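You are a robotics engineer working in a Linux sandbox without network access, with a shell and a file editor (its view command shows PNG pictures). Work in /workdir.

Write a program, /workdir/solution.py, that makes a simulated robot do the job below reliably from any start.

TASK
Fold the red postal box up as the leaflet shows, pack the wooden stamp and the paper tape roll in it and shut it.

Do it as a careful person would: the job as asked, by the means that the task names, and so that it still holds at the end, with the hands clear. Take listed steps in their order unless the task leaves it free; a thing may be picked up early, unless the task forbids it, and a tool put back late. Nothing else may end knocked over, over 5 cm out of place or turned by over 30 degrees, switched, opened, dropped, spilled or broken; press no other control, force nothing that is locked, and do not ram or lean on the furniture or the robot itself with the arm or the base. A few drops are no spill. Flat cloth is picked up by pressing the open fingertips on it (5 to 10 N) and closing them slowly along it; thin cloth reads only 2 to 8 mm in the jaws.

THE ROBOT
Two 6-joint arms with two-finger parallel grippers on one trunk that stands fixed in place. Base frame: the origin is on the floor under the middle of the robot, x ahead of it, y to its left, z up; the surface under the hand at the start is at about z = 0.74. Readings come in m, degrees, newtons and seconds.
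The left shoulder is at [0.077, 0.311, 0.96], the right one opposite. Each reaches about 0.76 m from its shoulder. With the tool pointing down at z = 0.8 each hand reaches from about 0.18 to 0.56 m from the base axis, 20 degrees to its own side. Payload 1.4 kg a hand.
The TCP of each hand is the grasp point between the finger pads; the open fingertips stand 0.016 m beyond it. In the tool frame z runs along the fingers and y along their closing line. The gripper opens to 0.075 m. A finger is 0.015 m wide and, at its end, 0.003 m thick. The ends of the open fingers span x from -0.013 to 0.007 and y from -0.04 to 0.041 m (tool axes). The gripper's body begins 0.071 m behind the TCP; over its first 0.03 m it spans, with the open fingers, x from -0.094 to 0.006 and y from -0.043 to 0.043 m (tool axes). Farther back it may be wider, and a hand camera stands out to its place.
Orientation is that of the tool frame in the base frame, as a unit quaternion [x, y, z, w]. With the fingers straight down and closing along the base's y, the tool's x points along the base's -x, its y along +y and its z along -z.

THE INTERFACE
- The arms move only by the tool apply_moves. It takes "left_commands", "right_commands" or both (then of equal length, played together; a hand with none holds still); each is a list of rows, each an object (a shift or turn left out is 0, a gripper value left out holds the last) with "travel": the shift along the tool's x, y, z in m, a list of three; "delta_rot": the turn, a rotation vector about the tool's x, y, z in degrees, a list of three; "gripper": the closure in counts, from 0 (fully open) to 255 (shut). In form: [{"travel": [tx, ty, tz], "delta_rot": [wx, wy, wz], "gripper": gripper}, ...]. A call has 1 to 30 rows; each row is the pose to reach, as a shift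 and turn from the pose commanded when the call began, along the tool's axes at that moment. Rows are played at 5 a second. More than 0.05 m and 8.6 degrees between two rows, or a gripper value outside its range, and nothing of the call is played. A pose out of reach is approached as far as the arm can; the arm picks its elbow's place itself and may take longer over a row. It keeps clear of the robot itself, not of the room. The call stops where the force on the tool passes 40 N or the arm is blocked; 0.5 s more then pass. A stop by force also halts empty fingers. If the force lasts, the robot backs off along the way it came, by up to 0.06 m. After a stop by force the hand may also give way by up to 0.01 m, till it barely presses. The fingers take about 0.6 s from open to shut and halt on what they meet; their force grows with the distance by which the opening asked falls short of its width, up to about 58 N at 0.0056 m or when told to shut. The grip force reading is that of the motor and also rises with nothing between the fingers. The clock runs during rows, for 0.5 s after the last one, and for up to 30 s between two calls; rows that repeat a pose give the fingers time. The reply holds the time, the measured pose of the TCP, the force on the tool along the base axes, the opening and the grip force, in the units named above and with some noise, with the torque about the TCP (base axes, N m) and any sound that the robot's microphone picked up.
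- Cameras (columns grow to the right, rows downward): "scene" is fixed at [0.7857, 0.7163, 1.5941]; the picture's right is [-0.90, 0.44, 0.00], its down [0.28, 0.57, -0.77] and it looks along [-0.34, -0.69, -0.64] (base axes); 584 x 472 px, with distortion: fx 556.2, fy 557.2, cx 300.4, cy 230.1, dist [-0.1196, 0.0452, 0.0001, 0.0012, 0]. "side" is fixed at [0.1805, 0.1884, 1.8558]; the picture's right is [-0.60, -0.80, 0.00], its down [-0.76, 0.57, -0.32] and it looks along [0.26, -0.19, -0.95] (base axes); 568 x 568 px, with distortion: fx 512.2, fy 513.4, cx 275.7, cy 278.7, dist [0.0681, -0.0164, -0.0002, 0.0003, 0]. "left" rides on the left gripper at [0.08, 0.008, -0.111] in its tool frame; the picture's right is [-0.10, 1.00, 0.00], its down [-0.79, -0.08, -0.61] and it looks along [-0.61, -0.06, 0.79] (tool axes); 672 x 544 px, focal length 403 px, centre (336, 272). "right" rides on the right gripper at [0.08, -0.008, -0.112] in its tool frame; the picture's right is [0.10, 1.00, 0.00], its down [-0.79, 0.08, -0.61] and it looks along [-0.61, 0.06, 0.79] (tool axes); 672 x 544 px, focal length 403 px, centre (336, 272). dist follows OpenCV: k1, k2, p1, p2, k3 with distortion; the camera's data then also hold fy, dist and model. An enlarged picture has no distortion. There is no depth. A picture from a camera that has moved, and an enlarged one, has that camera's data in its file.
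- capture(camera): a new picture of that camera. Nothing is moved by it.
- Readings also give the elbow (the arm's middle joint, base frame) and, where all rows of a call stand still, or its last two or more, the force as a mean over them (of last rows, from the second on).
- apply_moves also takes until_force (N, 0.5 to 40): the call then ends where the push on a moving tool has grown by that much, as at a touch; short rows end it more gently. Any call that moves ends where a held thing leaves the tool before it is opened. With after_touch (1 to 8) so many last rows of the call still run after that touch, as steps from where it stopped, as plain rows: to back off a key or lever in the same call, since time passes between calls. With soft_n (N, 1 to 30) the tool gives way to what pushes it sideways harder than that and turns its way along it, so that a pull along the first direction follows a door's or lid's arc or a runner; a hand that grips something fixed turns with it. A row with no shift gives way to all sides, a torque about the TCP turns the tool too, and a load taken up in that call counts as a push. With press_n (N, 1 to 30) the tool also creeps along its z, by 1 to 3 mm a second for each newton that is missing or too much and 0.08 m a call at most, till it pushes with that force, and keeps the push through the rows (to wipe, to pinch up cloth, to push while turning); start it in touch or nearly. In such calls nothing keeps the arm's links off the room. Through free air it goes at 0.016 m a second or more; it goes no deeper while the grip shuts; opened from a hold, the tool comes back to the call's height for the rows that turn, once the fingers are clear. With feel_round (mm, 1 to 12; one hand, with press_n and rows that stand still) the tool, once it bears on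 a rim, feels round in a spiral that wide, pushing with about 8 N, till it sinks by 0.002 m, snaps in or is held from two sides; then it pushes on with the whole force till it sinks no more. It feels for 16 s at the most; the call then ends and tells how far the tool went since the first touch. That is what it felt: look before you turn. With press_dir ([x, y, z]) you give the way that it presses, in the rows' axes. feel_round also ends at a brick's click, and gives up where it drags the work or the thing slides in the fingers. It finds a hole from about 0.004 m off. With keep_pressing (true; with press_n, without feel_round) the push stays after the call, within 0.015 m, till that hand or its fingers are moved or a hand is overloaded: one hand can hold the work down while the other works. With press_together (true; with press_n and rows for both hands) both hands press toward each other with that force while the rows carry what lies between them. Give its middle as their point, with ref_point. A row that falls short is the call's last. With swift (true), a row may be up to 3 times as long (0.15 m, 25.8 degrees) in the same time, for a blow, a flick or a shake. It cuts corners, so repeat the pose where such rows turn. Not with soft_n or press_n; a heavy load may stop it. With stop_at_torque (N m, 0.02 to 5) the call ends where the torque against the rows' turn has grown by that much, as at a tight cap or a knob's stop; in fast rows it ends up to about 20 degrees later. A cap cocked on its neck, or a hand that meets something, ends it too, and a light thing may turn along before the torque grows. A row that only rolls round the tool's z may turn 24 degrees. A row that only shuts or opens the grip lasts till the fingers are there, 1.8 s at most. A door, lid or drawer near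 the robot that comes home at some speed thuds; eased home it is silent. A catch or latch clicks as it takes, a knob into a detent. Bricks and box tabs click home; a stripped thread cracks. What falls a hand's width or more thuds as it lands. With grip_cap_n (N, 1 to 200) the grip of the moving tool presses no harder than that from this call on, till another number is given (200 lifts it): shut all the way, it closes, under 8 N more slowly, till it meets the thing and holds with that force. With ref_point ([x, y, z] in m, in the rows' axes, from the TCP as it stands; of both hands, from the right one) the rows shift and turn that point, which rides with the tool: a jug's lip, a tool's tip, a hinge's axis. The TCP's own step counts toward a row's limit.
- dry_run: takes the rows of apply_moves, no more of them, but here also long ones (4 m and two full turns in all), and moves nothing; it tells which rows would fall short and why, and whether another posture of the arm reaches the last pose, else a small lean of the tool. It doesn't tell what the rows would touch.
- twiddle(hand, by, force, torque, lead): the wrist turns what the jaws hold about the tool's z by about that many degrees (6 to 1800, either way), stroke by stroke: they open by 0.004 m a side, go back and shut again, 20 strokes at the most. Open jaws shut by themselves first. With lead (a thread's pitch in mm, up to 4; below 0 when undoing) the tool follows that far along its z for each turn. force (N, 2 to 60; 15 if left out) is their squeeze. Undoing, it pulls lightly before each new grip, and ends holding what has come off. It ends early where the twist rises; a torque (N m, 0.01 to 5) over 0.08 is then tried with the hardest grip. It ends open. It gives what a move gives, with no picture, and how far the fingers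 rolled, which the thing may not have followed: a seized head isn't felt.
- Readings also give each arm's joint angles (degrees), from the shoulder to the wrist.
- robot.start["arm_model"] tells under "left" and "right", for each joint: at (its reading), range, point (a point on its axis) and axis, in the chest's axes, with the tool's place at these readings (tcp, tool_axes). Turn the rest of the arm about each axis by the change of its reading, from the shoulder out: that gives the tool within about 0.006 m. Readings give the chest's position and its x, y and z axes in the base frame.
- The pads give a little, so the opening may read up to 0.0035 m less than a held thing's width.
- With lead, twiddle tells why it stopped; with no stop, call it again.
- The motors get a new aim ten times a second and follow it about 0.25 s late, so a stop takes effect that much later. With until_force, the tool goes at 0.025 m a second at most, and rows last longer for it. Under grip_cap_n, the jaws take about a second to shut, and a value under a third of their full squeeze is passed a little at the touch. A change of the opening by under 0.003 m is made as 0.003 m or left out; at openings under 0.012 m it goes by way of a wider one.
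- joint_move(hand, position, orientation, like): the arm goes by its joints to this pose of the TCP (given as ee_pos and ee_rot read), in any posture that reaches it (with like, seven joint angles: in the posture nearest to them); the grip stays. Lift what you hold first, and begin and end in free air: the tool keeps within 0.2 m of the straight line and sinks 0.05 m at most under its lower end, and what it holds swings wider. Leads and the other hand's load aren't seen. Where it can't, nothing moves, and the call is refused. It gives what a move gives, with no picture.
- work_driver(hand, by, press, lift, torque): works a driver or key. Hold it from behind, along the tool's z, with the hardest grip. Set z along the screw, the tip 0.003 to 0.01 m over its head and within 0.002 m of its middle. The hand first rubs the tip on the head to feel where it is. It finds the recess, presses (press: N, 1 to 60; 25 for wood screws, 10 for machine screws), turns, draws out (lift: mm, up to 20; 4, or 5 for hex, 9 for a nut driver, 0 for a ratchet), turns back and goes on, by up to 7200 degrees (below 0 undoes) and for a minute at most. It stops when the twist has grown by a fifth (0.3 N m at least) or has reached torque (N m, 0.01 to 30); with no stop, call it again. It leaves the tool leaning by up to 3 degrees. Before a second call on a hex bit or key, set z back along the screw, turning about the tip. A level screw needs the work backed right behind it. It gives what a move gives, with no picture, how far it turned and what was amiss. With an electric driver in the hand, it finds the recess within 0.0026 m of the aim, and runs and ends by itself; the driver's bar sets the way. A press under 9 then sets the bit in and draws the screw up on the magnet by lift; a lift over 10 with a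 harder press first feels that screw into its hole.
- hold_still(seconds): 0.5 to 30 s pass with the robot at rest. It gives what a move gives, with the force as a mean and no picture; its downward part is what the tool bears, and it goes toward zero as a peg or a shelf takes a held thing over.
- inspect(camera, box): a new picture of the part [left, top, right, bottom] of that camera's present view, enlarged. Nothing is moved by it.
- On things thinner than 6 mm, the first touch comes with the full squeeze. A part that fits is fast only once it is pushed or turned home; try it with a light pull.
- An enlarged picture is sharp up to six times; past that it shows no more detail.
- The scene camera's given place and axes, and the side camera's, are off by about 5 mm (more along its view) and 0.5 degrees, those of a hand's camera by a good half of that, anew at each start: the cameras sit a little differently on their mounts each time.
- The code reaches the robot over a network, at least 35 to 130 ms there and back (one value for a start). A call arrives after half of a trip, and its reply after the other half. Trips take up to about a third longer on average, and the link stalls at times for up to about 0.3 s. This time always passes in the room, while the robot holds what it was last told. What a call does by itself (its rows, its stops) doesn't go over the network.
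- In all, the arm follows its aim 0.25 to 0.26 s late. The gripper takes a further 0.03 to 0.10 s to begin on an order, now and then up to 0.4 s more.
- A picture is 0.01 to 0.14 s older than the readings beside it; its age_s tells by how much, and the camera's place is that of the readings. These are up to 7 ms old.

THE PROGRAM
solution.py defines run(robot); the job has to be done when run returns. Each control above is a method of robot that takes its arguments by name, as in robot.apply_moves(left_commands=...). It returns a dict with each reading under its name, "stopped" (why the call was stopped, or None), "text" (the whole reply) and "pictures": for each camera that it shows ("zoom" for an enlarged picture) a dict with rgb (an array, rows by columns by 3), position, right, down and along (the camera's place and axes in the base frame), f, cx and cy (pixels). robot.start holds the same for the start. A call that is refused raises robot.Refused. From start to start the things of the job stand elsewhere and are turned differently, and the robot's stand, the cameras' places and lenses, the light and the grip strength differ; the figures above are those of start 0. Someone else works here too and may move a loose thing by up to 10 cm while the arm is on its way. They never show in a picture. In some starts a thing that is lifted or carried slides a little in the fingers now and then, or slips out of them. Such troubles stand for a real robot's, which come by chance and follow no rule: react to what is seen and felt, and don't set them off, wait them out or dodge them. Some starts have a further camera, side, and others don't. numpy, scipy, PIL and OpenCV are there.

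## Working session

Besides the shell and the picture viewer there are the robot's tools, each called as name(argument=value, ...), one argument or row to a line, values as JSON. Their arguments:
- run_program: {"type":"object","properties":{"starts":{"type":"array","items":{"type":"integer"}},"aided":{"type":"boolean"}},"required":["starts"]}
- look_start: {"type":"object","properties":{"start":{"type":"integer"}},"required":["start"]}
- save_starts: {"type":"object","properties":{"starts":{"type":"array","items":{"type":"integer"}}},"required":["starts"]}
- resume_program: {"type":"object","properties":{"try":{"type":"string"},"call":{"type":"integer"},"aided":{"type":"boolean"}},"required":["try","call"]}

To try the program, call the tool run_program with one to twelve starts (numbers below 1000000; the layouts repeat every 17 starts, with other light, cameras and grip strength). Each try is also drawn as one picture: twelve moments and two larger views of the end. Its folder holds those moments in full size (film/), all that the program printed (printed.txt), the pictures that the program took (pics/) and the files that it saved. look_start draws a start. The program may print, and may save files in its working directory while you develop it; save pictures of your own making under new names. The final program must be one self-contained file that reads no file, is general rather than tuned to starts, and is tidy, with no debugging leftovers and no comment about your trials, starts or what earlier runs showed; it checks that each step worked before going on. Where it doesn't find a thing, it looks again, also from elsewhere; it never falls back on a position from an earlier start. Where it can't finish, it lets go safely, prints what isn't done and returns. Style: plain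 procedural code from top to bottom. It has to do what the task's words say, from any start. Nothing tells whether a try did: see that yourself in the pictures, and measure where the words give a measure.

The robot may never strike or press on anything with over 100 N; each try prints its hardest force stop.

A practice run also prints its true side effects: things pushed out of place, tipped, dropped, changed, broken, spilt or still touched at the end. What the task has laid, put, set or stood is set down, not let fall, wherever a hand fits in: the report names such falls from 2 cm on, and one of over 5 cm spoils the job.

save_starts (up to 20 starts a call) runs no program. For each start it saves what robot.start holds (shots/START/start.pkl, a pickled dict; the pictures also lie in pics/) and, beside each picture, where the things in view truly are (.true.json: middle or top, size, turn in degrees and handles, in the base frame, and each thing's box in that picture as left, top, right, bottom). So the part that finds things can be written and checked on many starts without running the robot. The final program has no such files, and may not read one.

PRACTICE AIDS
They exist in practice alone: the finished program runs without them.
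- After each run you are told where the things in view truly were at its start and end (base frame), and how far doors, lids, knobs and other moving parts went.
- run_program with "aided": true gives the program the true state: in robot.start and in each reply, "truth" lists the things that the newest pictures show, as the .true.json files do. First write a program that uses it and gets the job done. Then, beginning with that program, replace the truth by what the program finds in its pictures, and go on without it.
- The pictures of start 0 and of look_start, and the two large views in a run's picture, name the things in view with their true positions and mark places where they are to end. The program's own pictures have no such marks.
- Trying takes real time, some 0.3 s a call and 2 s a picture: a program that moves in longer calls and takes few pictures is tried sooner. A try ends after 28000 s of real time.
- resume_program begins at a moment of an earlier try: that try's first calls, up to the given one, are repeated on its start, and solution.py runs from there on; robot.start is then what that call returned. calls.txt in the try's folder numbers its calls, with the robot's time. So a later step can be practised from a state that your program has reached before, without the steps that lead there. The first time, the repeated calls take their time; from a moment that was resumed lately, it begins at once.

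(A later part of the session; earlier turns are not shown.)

```bash
cd /workdir; cat dev/model.py dev/rig.py
```

```text
import cv2
import numpy as np
from kin import *

HALF = 0.0014


def blank():
    """Panels of the blank, lying flat: name -> parent, hinge point, hinge axis, outline (mm; x to the lid, y to the left)."""
    def both(half):
        return half + [(x, -y) for x, y in half[::-1]]
    panels = {
        "base": (None, (0, 0), (0, 1), both([(-69.2, 81.6), (69.2, 81.6)])),
        "front": ("base", (-69.2, 0), (0, 1), both([(-117.1, 82.4), (-75, 82.4), (-69.2, 81.2)])),
        "top": ("front", (-117.1, 0), (0, 1), both([(-123.8, 78.1), (-117.1, 78.3)])),
        "inner": ("top", (-123.8, 0), (0, 1), both([(-168.4, 26.5), (-171.2, 29), (-171.2, 60), (-168.4, 62.5), (-168.4, 75.3), (-123.8, 78.1)])),
        "back": ("base", (69.2, 0), (0, -1), both([(69.2, 81), (117.1, 81)])),
        "lid": ("back", (117.1, 0), (0, -1), both([(117.1, 77.2), (243.8, 77.2)])),
        "flap": ("lid", (243.8, 0), (0, -1), both([(243.8, 71.6), (283.2, 60)])),
    }
    for h, s in (("left", 1), ("right", -1)):
        def own(pts):
            return [(x, s * y) for x, y in pts[::s]]
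        panels[h + " side"] = ("base", (0, s * 81.6), (s, 0), own([(-66, 128.4), (66, 128.4), (66, 81.6), (-66, 81.6)]))
        panels[h + " front ear"] = (h + " side", (-65.7, 0), (0, 1), own([(-124.5, 116.4), (-105, 126.6), (-66, 126.6), (-66, 84), (-124.5, 84)]))
        panels[h + " back ear"] = (h + " side", (65.7, 0), (0, -1), own([(66, 126.6), (101, 126.6), (120.5, 116.4), (120.5, 84), (66, 84)]))
        panels[h + " wing"] = ("lid", (0, s * 76.8), (s, 0), own([(122.8, 76.8), (124.4, 84), (129.5, 92), (138, 100), (150, 107.7), (166, 116), (222, 116), (236.8, 76.8)]))
    return {n: (p, np.array([*o, 0]) / 1000 + [0, 0, HALF], np.array([*a, 0.0]), np.array(pts) / 1000) for n, (p, o, a, pts) in panels.items()}


PANELS = blank()
NAMES = list(PANELS)
SLOTS = [np.array([(-64.5, a), (-59.8, a), (-59.8, b), (-64.5, b)]) / 1000 for a, b in ((26.6, 63), (-63, -26.6))]


def panel_poses(angles):
    """Where each panel's flat place has gone, in the box's frame, with the creases at these angles (degrees)."""
    poses = {}
    for n, (parent, origin, axis, _) in PANELS.items():
        R = turn(axis, angles.get(n, 0.0))
        poses[n] = poses[parent] @ pose(origin - R @ origin, R) if parent else np.eye(4)
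    return poses


def inside(poly, pts):
    a, b = poly, np.roll(poly, -1, 0)
    x, y = pts[:, :1], pts[:, 1:2]
    dy = np.where(b[:, 1] == a[:, 1], 1e-12, b[:, 1] - a[:, 1])
    return (((a[:, 1] > y) != (b[:, 1] > y)) & (x < a[:, 0] + (y - a[:, 1]) * (b[:, 0] - a[:, 0]) / dy)).sum(1) % 2 == 1


def rim_samples(spacing=0.003):
    """Points along the cut edges of the blank: panel number, flat place, outward normal."""
    rows = []
    for i, n in enumerate(NAMES):
        for poly in [PANELS[n][3]] + (SLOTS if n == "base" else []):
            for a, b in zip(poly, np.roll(poly, -1, 0)):
                k = max(1, int(np.linalg.norm(b - a) / spacing))
                d = unit(b - a)
                rows += [(i, *(a + (b - a) * (j + 0.5) / k), -d[1], d[0]) for j in range(k)]
    rows = np.array(rows)
    beyond = rows[:, 1:3] + 0.0007 * rows[:, 3:5]
    joined = np.any([inside(PANELS[n][3], beyond) for n in NAMES], 0) & ~np.any([inside(s, beyond) for s in SLOTS], 0)
    return rows, joined


RIM, JOINED = rim_samples()


def camera_pose(pic):
    return pose(pic["position"], Rotation.from_matrix(np.column_stack([pic["right"], pic["down"], pic["along"]])).as_matrix())


def project(pic, pts):
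    """Pixels of points given in the camera's frame."""
    z = np.maximum(pts[..., 2], 1e-3)
    x, y = pts[..., 0] / z, pts[..., 1] / z
    if "dist" in pic:
        k1, k2, p1, p2, k3 = pic["dist"]
        r2 = np.minimum(x * x + y * y, 1.0)
        g = 1 + r2 * (k1 + r2 * (k2 + r2 * k3))
        x, y = x * g + 2 * p1 * x * y + p2 * (r2 + 2 * x * x), y * g + p1 * (r2 + 2 * y * y) + 2 * p2 * x * y
    return np.stack([pic["f"] * x + pic["cx"] - 0.5, pic.get("fy", pic["f"]) * y + pic["cy"] - 0.5], -1)


def sample(img, px):
    return cv2.remap(img, px[..., 0].astype(np.float32), px[..., 1].astype(np.float32), cv2.INTER_LINEAR, borderMode=cv2.BORDER_REPLICATE)


def redness(rgb):
    """About 1 on the red card, 0 elsewhere; and a mask of the dark grey robot."""
    f = cv2.GaussianBlur(rgb.astype(np.float32), (0, 0), 0.6)
    r, g, b = f[..., 0], f[..., 1], f[..., 2]
    red = np.clip(((r - g) - (g - b)) / (r + 25), -0.2, 0.7)
    grey = ((r - g) < 0.25 * r + 3) & (f.max(2) < 110) & ((r - b) < 25)
    grey = cv2.dilate(cv2.morphologyEx(grey.astype(np.uint8), cv2.MORPH_OPEN, np.ones((9, 9))), np.ones((5, 5)))
    return red, grey


def fit_flat(pic, box_in_cam, reaches=(40, 24, 12, 6, 4, 4), sigma=(0.02, 0.1)):
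    red, grey = redness(pic["rgb"])
    rim = RIM[~JOINED]
    P = np.c_[rim[:, 1:3], np.full(len(rim), 2 * HALF)]
    N = np.c_[rim[:, 3:5], np.zeros(len(rim))]
    T, T0 = box_in_cam.copy(), box_in_cam
    H, W = red.shape
    for reach in reaches:
        C = apply(T, P)
        px = project(pic, C)
        tang = project(pic, apply(T, P + 1e-4 * np.cross([0, 0, 1], N))) - px
        out = project(pic, apply(T, P + 1e-4 * N)) - px
        n = np.c_[tang[:, 1], -tang[:, 0]]
        n *= (np.sign((n * out).sum(1)) / (np.linalg.norm(n, axis=1) + 1e-12))[:, None]
        s = np.arange(-reach - 3, reach + 3.01, 0.5)
        line = px[:, None] + s[None, :, None] * n[:, None]
        v = sample(red, line)
        bad = (sample(grey.astype(np.float32), line) > 0) | (line[..., 0] < 1) | (line[..., 1] < 1) | (line[..., 0] > W - 2) | (line[..., 1] > H - 2)
        d = np.zeros_like(v)
        d[:, 3:-3] = v[:, :-6] - v[:, 6:]
        d[cv2.dilate(bad.astype(np.uint8), np.ones((1, 9))) > 0] = 0
        k = np.argmax(d * np.exp(-0.5 * (s / reach) ** 2), 1).clip(1, len(s) - 2)
        i = np.arange(len(k))
        a, b, c = d[i, k - 1], d[i, k], d[i, k + 1]
        off = s[k] + 0.25 * np.clip((a - c) / np.minimum(a - 2 * b + c, -1e-6), -1, 1)
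        ok = (b > 0.18) & (C[:, 2] > 0.03) & ~bad[:, len(s) // 2]
        target = px + off[:, None] * n
        if ok.sum() < 8:
            return T, 0, 9, target[ok]
        for _ in range(4):
            C = apply(T, P[ok])
            p0 = project(pic, C)
            res = ((target[ok] - p0) * n[ok]).sum(1)
            mid = np.array([0, 0, 0.15])
            J = np.stack([((project(pic, C + 1e-5 * (e if j < 3 else np.cross(e, C - mid))) - p0) * n[ok]).sum(1) / 1e-5
                          for j, e in enumerate(np.r_[np.eye(3), np.eye(3)])], 1)
            w = 1 / (1 + (res / (reach / 5)) ** 2) / (reach / 3) ** 2
            D = T @ inv(T0)
            prior = np.diag(np.repeat(1 / np.array(sigma) ** 2, 3))
            x = np.r_[apply(D, mid) - mid, rotvec(D[:3, :3])]
            dx = np.linalg.solve(J.T @ (J * w[:, None]) + prior, J.T @ (w * res) - prior @ x)
            R = rot(dx[3:])
            T = pose(mid - R @ mid + dx[:3], R) @ T
    return T, int(ok.sum()), float(np.median(np.abs(res))), target[ok]


def draw(pic, T, angles={}, pts=None, img=None, col=(0, 255, 255)):
    im = np.ascontiguousarray(pic["rgb"][..., ::-1]) if img is None else img
    poses = panel_poses(angles)
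    for n in NAMES:
        for poly in [PANELS[n][3]] + (SLOTS if n == "base" else []):
            for a, b in zip(poly, np.roll(poly, -1, 0)):
                C = apply(T @ poses[n], [[*a, 2 * HALF], [*b, 2 * HALF]])
                if C[:, 2].min() > 0.02:
                    p = (project(pic, C) * 8).round().astype(int)
                    cv2.line(im, tuple(map(int, p[0])), tuple(map(int, p[1])), col, 1, cv2.LINE_AA, 3)
    if pts is not None:
        for p in pts: cv2.circle(im, tuple(int(x) for x in (p * 8).round()), 10, (255, 0, 0), -1, cv2.LINE_AA, 3)
    return im
import pickle, copy, os, glob, re
import numpy; numpy.set_printoptions(suppress=True)
import numpy as np
from kin import *

S = {}
LOG = []
_f = []

def log(*a):
    if not _f: _f.append(open('log.txt', 'a'))
    s = ' '.join(np.array2string(x, precision=4, suppress_small=True, max_line_width=200) if isinstance(x, np.ndarray) else (f'{x:.4g}' if isinstance(x, float) else str(x)) for x in a)
    _f[0].write(f"[{S.get('n',0)}] " + s + '\n'); _f[0].flush()

def short(n): return ''.join(w[0] for w in n.replace('red postal box', '').split()) or 'box'

def truth(r=None):
    r = r or S['r']
    return {t['name'].replace('red postal box ', ''): t for t in r.get('truth', [])}

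def tline(r=None):
    th = truth(r)
    out = []
    for n, t in th.items():
        if 'now' in t:
            if abs(t['now'] - S.setdefault('told', {}).get(n, 0)) > 1.5:
                S['told'][n] = t['now']; out.append(f"{n.replace('left ','L').replace('right ','R').replace(' ','')}={t['now']:.0f}")
        elif n == 'red postal box':
            b = f"box={t['centre'][0]:.3f},{t['centre'][1]:.3f},{t['yaw']+90:.0f},t{t['tilt']}"
            if S.get('toldbox') != b: out.insert(0, b)
            S['toldbox'] = b
    return ' '.join(out)

def begin(robot, resume=None):
    S['robot'] = robot
    if resume:
        d = glob.glob(f'/workdir/runs/{resume[0]:03d}_*')[0]
        st = pickle.load(open(f'{d}/st/{resume[1]}.pkl', 'rb'))
        S.update(st['S']); ARM.update(st['ARM'])
        S['r'] = robot.start
        if 'left_ee_pos' not in robot.start: S['r'] = dict(st['S']['r'], truth=robot.start.get('truth', []))
        os.makedirs('st', exist_ok=True)
        return
    r = robot.start
    load_arms(r)
    S.update(r=r, n=0, heard='', holding=False, adrift=False, cmd={h: read_pose(r, h) for h in HANDS}, grip={h: 0 for h in HANDS}, start={k: v for k, v in r.items()})
    os.makedirs('st', exist_ok=True)
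    snap()

def snap():
    d = {k: v for k, v in S.items() if k not in ('robot', 'start')}
    d['r'] = {k: v for k, v in S['r'].items() if k != 'pictures'}
    pickle.dump(dict(S=d, ARM=ARM), open(f"st/{S['n']}.pkl", 'wb'))

def call(name, **kw):
    snap()
    S['n'] += 1
    r = getattr(S['robot'], name)(**kw)
    if 'left_ee_pos' in r: S['r'] = r
    else: S['r'] = dict(S['r'], truth=r.get('truth', []))
    if r.get('stopped'): log('STOPPED', r['stopped'][:90])
    for k in r:
        if not (k.startswith(('left_', 'right_', 'chest')) or 'joints allow' in k or 'times;' in k or k.startswith(('stops so far', 'stopped')) or k in ('text', 'clock', 'truth', 'pictures', 'taken')): log('KEY', k[:40], str(r[k])[:110])
    return r

def picture(cam, box=None):
    r = call('inspect', camera=cam, box=[int(b) for b in box]) if box is not None else call('capture', camera=cam)
    return r['pictures']['zoom' if box is not None else cam]

def meas(h): return read_pose(S['r'], h)

def play(paths, grips={}, **kw):
    """Command the hands through these poses (hand -> list, all of one length), with these closures (hand -> list)."""
    todo = [({h: p[i] for h, p in paths.items()}, {h: int(g[i]) for h, g in grips.items()}) for i in range(len(next(iter(paths.values()))))]
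    hitches = 0
    while todo:
        rows, last = [], S["cmd"]
        for poses, closure in todo:
            n = max(steps_between(last[h], poses[h], 0.048, 8.4) for h in poses)
            rows += [({h: blend(last[h], poses[h], (j + 1) / n) for h in poses}, closure) for j in range(n)]
            last = poses
        args = {h + "_commands": [] for h in paths}
        for poses, closure in rows[:30]:
            for h in paths:
                D = inv(S["cmd"][h]) @ poses[h]
                row = dict(travel=D[:3, 3].tolist(), delta_rot=np.degrees(rotvec(D[:3, :3])).tolist())
                args[h + "_commands"].append(dict(row, gripper=closure[h]) if h in closure else row)
        r = call("apply_moves", **args, **kw)
        short = " ".join(str(v) for k, v in r.items() if "out of reach" in k)
        done = int(re.search(r"row (\d+)", r["stopped"] or short).group(1)) if re.search(r"row \d", r["stopped"] or short) else len(rows[:30])
        S["cmd"].update({h: meas(h) for h in paths} if r["stopped"] else rows[done - 1][0])
        S["grip"].update(rows[done - 1][1])
        S["heard"] += str(r.get("heard", ""))
        todo = rows[done:]
        if r["stopped"] and ("left the tool" not in r["stopped"] or S["holding"]):
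            raise Failed(r["stopped"])
        if short:
            S["adrift"] = True
            hitches += 1
            if hitches > 4 or max(map(float, re.findall(r"short by ([\d.]+) m", short)), default=0) > 0.012:
                raise Failed("a hand fell short of its aim")


def steps_between(A, B, step, ang):
    return int(max(1, np.ceil(np.linalg.norm(B[:3, 3] - A[:3, 3]) / step - 1e-6), np.ceil(np.degrees(np.linalg.norm(rotvec(B[:3, :3] @ A[:3, :3].T))) / ang - 1e-6)))

class Failed(Exception):
    """A step did not go as it should."""

Abort = Failed

def ang(n):
    t = truth().get(n)
    return t['now'] if t else float('nan')

def need(c, what=''):
    if not c:
        log('ABORT', what); raise Abort(what)
```

```bash
cd /workdir; cat dev/ctl.py dev/kin.py
```

```text
from rig import *
from model import *
from scipy.optimize import least_squares

TABLE = 0.74
TIP = np.array([0.0, 0.0, 0.016])
SIGN = {"left": 1, "right": -1}
MASSES = ((1.5, 1), (1.0, 2), (0.45, 3), (0.4, 4), (0.6, 5))
CAL_SIGMA = np.r_[[0.04] * 6, [0.004] * 3, [0.012] * 3, 0, 0.002, 0.004, 0.012, 0.012, 0, [0.005] * 3]


def gravity(h, q):
    F, p, a = forward(h, q)
    centres = [(p[1] + p[2]) / 2, (p[2] + p[3]) / 2, p[4], p[5], p[5] + 0.05 * F[:3, 2]]
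    tau = np.zeros(6)
    for (m, last), c in zip(MASSES, centres):
        d = c - p[:last + 1]
        tau[:last + 1] += 9.81 * m * (d[:, 0] * a[:last + 1, 1] - d[:, 1] * a[:last + 1, 0])
    return tau


def twist(x, about=np.zeros(3)):
    R = rot(x[3:6])
    return pose(about - R @ about + x[:3], R)


def true_pose(h, q, cal=None, tau=None):
    cal = S["cal"][h] if cal is None else cal
    tau = gravity(h, q) if tau is None else tau
    return twist(cal[6:12], ARM[h]["point"][0]) @ forward(h, q + cal[:6] + cal[12:18] * tau)[0]


def joints(h):
    return inverse(h, meas(h), read_joints(S["r"], h), 3)[0]


def hand(h, push=None):
    """Best guess of where the tool truly is, while it pushes with this force (box frame)."""
    q = joints(h)
    tau = gravity(h, q)
    if push is not None:
        tau = tau + yield_to(h, q, S["box"][:3, :3] @ push) * STIFFNESS
    return S["fix"][h] @ true_pose(h, q, tau=tau)


def solve(h, T, q):
    """Joint readings at which the tool truly has pose T, and the miss."""
    cal = S["cal"][h]
    N = inv(twist(cal[6:12], ARM[h]["point"][0])) @ inv(S["fix"][h]) @ T
    for _ in range(2):
        shift = cal[:6] + cal[12:18] * gravity(h, q)
        q, miss = inverse(h, N, q + shift, 40, shift)
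        q = q - shift
    return q, miss


def mount(h, cal=None):
    cal = S["cal"][h] if cal is None else cal
    return twist(np.r_[0, 0, 0, cal[18:21]], TIP) @ S["mount"][h]


def fingertips(rgb):
    v = cv2.GaussianBlur(rgb[..., 0].astype(np.float32), (0, 0), 0.5)
    out = []
    for x0, x1 in ((190, 290), (400, 490)):
        sub = v[170:290, x0:x1]
        lo, hi = np.percentile(sub[-25:], 8), np.percentile(sub[:20], 50)
        n, lab, st, _ = cv2.connectedComponentsWithStats((sub < lo + 0.35 * (hi - lo)).astype(np.uint8))
        if n < 2 or hi - lo < 45:
            return None
        k = 1 + np.argmax(st[1:, 4])
        top = st[k, 1]
        cx = int(round(np.nonzero(lab[:top + 6] == k)[1].mean()))
        if not (5 <= top < 100 and 10 <= cx < x1 - x0 - 11):
            return None
        patch = sub[top - 4:top + 8, cx - 10:cx + 11]
        bg, fg = np.median(patch[:2]), np.percentile(patch, 5)
        cover = np.clip((bg - patch) / (bg - fg + 1e-6), 0, 1)
        cover[cover < 0.15] = 0
        y = np.interp(15, np.cumsum(cover.sum(1)), np.arange(12) + 0.5)
        w = cover * np.clip(y + 2 - np.arange(12), 0, 1)[:, None]
        out.append([x0 + cx - 10 + w.sum(0) @ np.arange(21) / (w.sum() + 1e-9), 170 + top - 4 + y])
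    return np.array(out)


def mount_from_tips(pic, given, tips):
    marks = np.array([[0.0047, -0.0398, 0.0155], [0.0047, 0.0398, 0.0155]])
    sigma = np.repeat([0.004, 0.005], 3)
    def res(x):
        return np.r_[(project(pic, apply(inv(twist(x * sigma, given[:3, 3]) @ given), marks)) - tips).ravel() / 0.3, x]
    return twist(least_squares(res, np.zeros(6)).x * sigma, given[:3, 3]) @ given


STIFFNESS = np.array([80.0, 80.0, 80.0, 10.0, 11.0, 10.0])


def yield_to(h, q, force, at=TIP):
    """By how much the soft joints give way when the point `at` of the tool pushes with this force."""
    F, points, axes = forward(h, q)
    return np.cross(axes, apply(F, at) - points) @ force / STIFFNESS


def drive(paths, grips=None, lead=1.0, push={}, at={}, **kw):
    """Play joint paths (hand -> list of joint readings), leading each joint by its friction."""
    rows = {}
    for h, qs in paths.items():
        last, way = S["aim"][h] if h in push else joints(h), S["way"][h]
        lo, hi = ARM[h]["range"].T
        out = []
        force = np.asarray(push.get(h, np.zeros(3)), float) @ S["box"][:3, :3].T
        for i, q in enumerate(qs):
            f = force[min(i, len(force) - 1)] if force.ndim == 2 else force
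            d = q - last
            moved = np.abs(d) > 0.0012
            way = np.where(moved, np.sign(d), way)
            last = np.where(moved, q, last)
            out.append(forward(h, np.clip(q + lead * way * S["friction"][h] + yield_to(h, q, f, at.get(h, TIP)), lo + 0.01, hi - 0.01))[0])
        S["way"][h], S["aim"][h] = way, qs[-1]
        rows[h] = out
    n = max(len(p) for p in rows.values())
    def filled(items):
        return list(items) + [items[-1]] * (n - len(items))
    play({h: filled(p) for h, p in rows.items()}, {h: filled(np.atleast_1d(g)) for h, g in (grips or {}).items()}, **kw)


def goal(h):
    return S["fix"][h] @ true_pose(h, S["aim"][h])


def move(left=None, right=None, grips=None, step=0.02, ang=6, hold=0, **kw):
    """Straight lines through true poses."""
    tg = {h: (list(t) if isinstance(t, (list, tuple)) else [t]) for h, t in (("left", left), ("right", right)) if t is not None}
    prev = {h: goal(h) for h in tg}
    paths = {h: [] for h in tg}
    q = {h: S["aim"][h] for h in tg}
    worst = 0
    for k in range(max(len(t) for t in tg.values())):
        nxt = {h: t[min(k, len(t) - 1)] for h, t in tg.items()}
        n = max(steps_between(prev[h], nxt[h], step, ang) for h in tg)
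        for h in tg:
            for i in range(n):
                q[h], miss = solve(h, blend(prev[h], nxt[h], (i + 1) / n), q[h])
                worst = max(worst, miss)
                paths[h].append(q[h])
        prev = nxt
    if worst > 0.001: log("MISS", worst, {h: np.degrees(v).round() for h, v in q.items()})
    return drive({h: p + [p[-1]] * hold for h, p in paths.items()}, grips, **kw)


SEED = np.radians([20, 40, 90, 30, 90, 0])


def swing(grips=None, hold=0, lead=1.0, **tg):
    """Joint-space move to true poses or joint readings."""
    ends = {}
    for h, T in tg.items():
        q, miss = (T, 0) if np.ndim(T) == 1 else solve(h, T, SEED)
        if miss > 0.001: log("MISS", h, miss, np.degrees(q).round())
        ends[h] = S["aim"][h], q
    n = max(max(steps_between(forward(h, a)[0], forward(h, b)[0], 0.035, 7), int(np.abs(b - a).max() / 0.12) + 1) for h, (a, b) in ends.items())
    return drive({h: [a + (b - a) * (i + 1) / n for i in range(n)] + [b] * hold for h, (a, b) in ends.items()}, grips, lead)


def tool(tip, z, x):
    R = frame(z, x)
    return pose(np.asarray(tip, float) - R @ TIP, R)


def tip_of(T):
    return apply(T, TIP)


def in_box(T):
    return S["box"] @ T


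def setup():
    r = S["r"]
    S.update(views=[], places=[], cal={h: np.zeros(21) for h in HANDS}, fix={h: np.eye(4) for h in HANDS}, way={h: np.zeros(6) for h in HANDS},
             aim={h: joints(h) for h in HANDS}, friction={h: np.radians([0.2, 0.85, 0.5, 0.5, 0.6, 0.5]) for h in HANDS},
             fixed={c: {k: v for k, v in p.items() if k != "rgb"} for c, p in r["pictures"].items() if c not in HANDS},
             mount={h: inv(meas(h)) @ camera_pose(r["pictures"][h]) for h in HANDS})


def park_pose(h):
    return tool([0.27, 0.40 * SIGN[h], 0.93], [0, 0, -1], [-1, 0, 0])


def look_pose(h):
    s = SIGN[h]
    return tool([0.40, s * 0.15, 0.985], lean(15, [0, -s]), [0, s, 0])


def survey_poses(h):
    """Postures from which the hand's camera sees the blank, as unlike each other as the work will ask for."""
    s = SIGN[h]
    out = []
    for (u, v), lean, side, roll, dist in (((0.03, 0.0), 10, 0, 0, 0.15), ((-0.04, 0.03), 10, 0, 70, 0.11), ((-0.03, 0.05), 40, 0, 60, 0.12), ((0.06, 0.02), 40, 0, 0, 0.12),
                                           ((0.10, 0.03), 25, 20, -60, 0.12), ((0.0, 0.03), 40, -25, -60, 0.12), ((-0.08, 0.03), 5, 15, -60, 0.11), ((0.0, 0.07), 15, -25, 0, 0.10)):
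        spot = apply(S["box"], [u, s * v, 0])
        out_dir = unit((spot - ARM[h]["point"][0]) * [1, 1, 0])
        across = np.cross([0, 0, 1], out_dir)
        for more in (0, 10, 20, 30):
            R = turn(out_dir, s * side) @ turn(across, -(lean + more)) @ frame([0, 0, -1], -out_dir) @ turn([0, 0, 1], s * roll)
            T = pose(spot - R @ unit([-0.25, 0, 1]) * dist - R @ [0.04, 0, 0], R)
            T[2, 3] = max(T[2, 3], TABLE + 0.085)
            q, miss = solve(h, T, SEED)
            lo, hi = ARM[h]["range"].T
            if miss < 1e-4 and np.all((q > lo + 0.1) & (q < hi - 0.1)) and q[2] > 0.4:
                out.append(q)
                break
    return out


def calibrate():
    """Fit both arms' errors, and the places where the blank has lain, to the blank as the hands' cameras saw it."""
    views, places = S["views"], S["places"]
    def unpack(x):
        shifts = x[42:].reshape(-1, 3)
        return ({h: x[21 * i:21 * i + 21] * CAL_SIGMA for i, h in enumerate(HANDS)},
                [T @ twist(np.r_[d[:2] * 0.02, 0, 0, 0, d[2] * 0.05]) for T, d in zip(places, shifts)])
    taus = [gravity(h, q) for h, q, _, _ in views]
    def errors(x):
        cal, lain = unpack(x)
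        out = []
        for (h, q, seen, k), tau in zip(views, taus):
            F = true_pose(h, q, cal[h], tau)
            G = lain[k] @ inv(seen) @ inv(mount(h, cal[h]))
            out.append(np.r_[(tip_of(F) - tip_of(G)) / 0.0007, rotvec(F[:3, :3] @ G[:3, :3].T) / 0.004])
        return np.array(out)
    fit = least_squares(lambda x: np.r_[errors(x).ravel(), x], np.zeros(42 + 3 * len(places)), loss="soft_l1", f_scale=2, max_nfev=25)
    S["cal"], lain = unpack(fit.x)
    S["box"] = lain[-1]
    return errors(fit.x) * np.repeat([0.7, 0.23], 3)


def survey(pick=slice(None)):
    S["places"].append(S["box"])
    for h in HANDS:
        tips, lags = [], []
        for q in survey_poses(h)[pick]:
            before = joints(h)
            swing(**{h: q}, hold=2, lead=0, grips={h: 0})
            pic = picture(h)
            now = joints(h)
            lags.append(np.where(np.abs(q - before) > 0.05, (q - now) * np.sign(q - before), np.nan))
            guess = inv(hand(h) @ mount(h)) @ S["box"]
            seen, n, res, pts = fit_flat(pic, guess)
            if n > 120 and res < 0.6:
                S["views"].append((h, now, seen, len(S["places"]) - 1))
                S["fix"][h] = S["box"] @ inv(seen) @ inv(mount(h)) @ inv(true_pose(h, now))
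            else: log('bad fit', h, n, res)
            t = fingertips(pic["rgb"])
            if t is not None:
                tips.append(t)
        S["fix"][h] = np.eye(4)
        if len(S["places"]) == 1:
            S["mount"][h] = mount_from_tips(pic, S["mount"][h], np.median(tips, 0))
        log(h, "friction", np.degrees(np.nanmean(lags, 0)).round(2), len(tips))
        swing(**{h: park_pose(h)})
    e = calibrate()
    log("cal rms", e.std(0).round(2), "max", np.abs(e).max(0).round(2), len(e))


def true_box():
    t = truth()["red postal box"]
    return S.get("gauge", np.eye(4)) @ pose([*t["centre"][:2], TABLE], turn([0, 0, 1], t["yaw"] + 90))


def where(h):
    T = inv(S["box"]) @ hand(h)
    G = inv(S["box"]) @ goal(h)
    return f"{h[0]} tip {(tip_of(T) * 1000).round(1)} lag {((tip_of(T) - tip_of(G)) * 1000).round(1)} F {(np.array(S['r'][h + '_contact_force']) @ S['box'][:3, :3]).round(1)} op {S['r'][h + '_opening']}"


def B(tip_mm, z, x):
    return in_box(tool(np.array(tip_mm, float) / 1000, z, x))


def shot(cam="scene", at=(0, 0, 20), w=0.17):
    pic = S["fixed"][cam]
    C = apply(inv(camera_pose(pic)) @ S["box"], np.array(at) / 1000)
    px = project(pic, C)
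    r = min(w * pic["f"] / C[2], 200)
    W, H = (584, 472) if cam == "scene" else (568, 568)
    px = np.clip(px, [r + 1, r + 1], [W - r - 1, H - r - 1])
    return picture(cam, [px[0] - r, px[1] - r, px[0] + r, px[1] + r])


def settle(h, tol=0.001, tries=3):
    for _ in range(tries):
        if np.linalg.norm(tip_of(hand(h)) - tip_of(goal(h))) < tol:
            break
        drive({h: [S["aim"][h]] * 2})


def counts(opening_mm):
    return int(round(255 * (1 - opening_mm / 75)))


def pad(p, z, x, facing, opening):
    """Pose that puts the end of the pad which faces this way at p (mm, box frame)."""
    T = B(p, z, x)
    s = np.sign(T[:3, 1] @ S["box"][:3, :3] @ np.array(facing, float))
    T[:3, 3] += s * opening / 2000 * T[:3, 1]
    return T


def lean(deg, toward):
    """Tool direction: down, with the fingertips leading toward this level direction."""
    a = np.radians(deg)
    return np.r_[np.sin(a) * unit(toward[:2]), -np.cos(a)]
import numpy as np
from scipy.spatial.transform import Rotation

HANDS = ("left", "right")
JOINTS = [0, 1, 3, 4, 5, 6]
ARM = {}


def unit(v):
    v = np.asarray(v, float)
    return v / np.linalg.norm(v)


def rot(vec):
    x, y, z = vec
    a = (x * x + y * y + z * z) ** 0.5
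    if a < 1e-12:
        return np.eye(3)
    k = np.array([[0, -z, y], [z, 0, -x], [-y, x, 0]]) / a
    return np.eye(3) + np.sin(a) * k + (1 - np.cos(a)) * (k @ k)


def turn(axis, degrees):
    return rot(unit(axis) * np.radians(degrees))


def rotvec(R):
    w = np.array([R[2, 1] - R[1, 2], R[0, 2] - R[2, 0], R[1, 0] - R[0, 1]]) / 2
    s, c = np.linalg.norm(w), (np.trace(R) - 1) / 2
    if s < 1e-4:
        return w if c > 0 else Rotation.from_matrix(R).as_rotvec()
    return w * np.arctan2(s, c) / s


def pose(p=(0, 0, 0), R=None):
    T = np.eye(4)
    T[:3, 3] = p
    if R is not None:
        T[:3, :3] = R
    return T


def inv(T):
    return pose(-T[:3, :3].T @ T[:3, 3], T[:3, :3].T)


def apply(T, pts):
    return np.asarray(pts, float) @ T[:3, :3].T + T[:3, 3]


def load_arms(start):
    chest = np.round(start["chest position"], 3)
    for h in HANDS:
        m = start["arm_model"][h]
        axes = Rotation.from_matrix(np.array(m["tool_axes"]).T).as_matrix()
        ARM[h] = dict(at=np.radians(m["at"])[JOINTS], range=np.radians(m["range"])[JOINTS],
                      point=np.array(m["point"])[JOINTS] + chest,
                      axis=np.array([unit(m["axis"][j]) for j in JOINTS]),
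                      tool=pose(np.array(m["tcp"]) + chest, axes))


def forward(h, q):
    """Tool pose, joint points and joint axes at joint angles q."""
    arm = ARM[h]
    R, p = np.eye(3), np.zeros(3)
    points, axes = np.empty((6, 3)), np.empty((6, 3))
    for j in range(6):
        points[j], axes[j] = R @ arm["point"][j] + p, R @ arm["axis"][j]
        R = R @ rot(arm["axis"][j] * (q[j] - arm["at"][j]))
        p = points[j] - R @ arm["point"][j]
    return pose(p, R) @ arm["tool"], points, axes


def jacobian(T, points, axes):
    return np.vstack([np.cross(axes, T[:3, 3] - points).T, axes.T])


def inverse(h, T, q, steps=30, shift=0):
    """Joint angles for tool pose T, found from q, and by how much (m) they miss it."""
    q = np.array(q, float)
    lo, hi = ARM[h]["range"].T + shift
    w = np.array([1, 1, 1, 0.2, 0.2, 0.2])
    for _ in range(steps):
        F, points, axes = forward(h, q)
        e = np.r_[T[:3, 3] - F[:3, 3], rotvec(T[:3, :3] @ F[:3, :3].T)] * w
        if np.linalg.norm(e) < 1e-5:
            break
        J = jacobian(F, points, axes) * w[:, None]
        dq = np.linalg.solve(J.T @ J + 1e-5 * np.eye(6), J.T @ e)
        q = np.clip(q + dq * min(1, 0.5 / (np.abs(dq).max() + 1e-9)), lo, hi)
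    return q, np.linalg.norm(e)


def read_pose(r, h):
    return pose(r[h + "_ee_pos"], Rotation.from_quat(r[h + "_ee_rot"]).as_matrix())


def read_joints(r, h):
    return np.radians(r[h + "_joint angles"])[JOINTS]


def frame(z, x):
    """Orientation with its z along z and its x as near to x as it can be."""
    z = unit(z)
    x = unit(np.asarray(x, float) - z * np.dot(x, z))
    return np.column_stack([x, np.cross(z, x), z])


def blend(A, B, t):
    return pose(A[:3, 3] + t * (B[:3, 3] - A[:3, 3]), rot(t * rotvec(B[:3, :3] @ A[:3, :3].T)) @ A[:3, :3])
```

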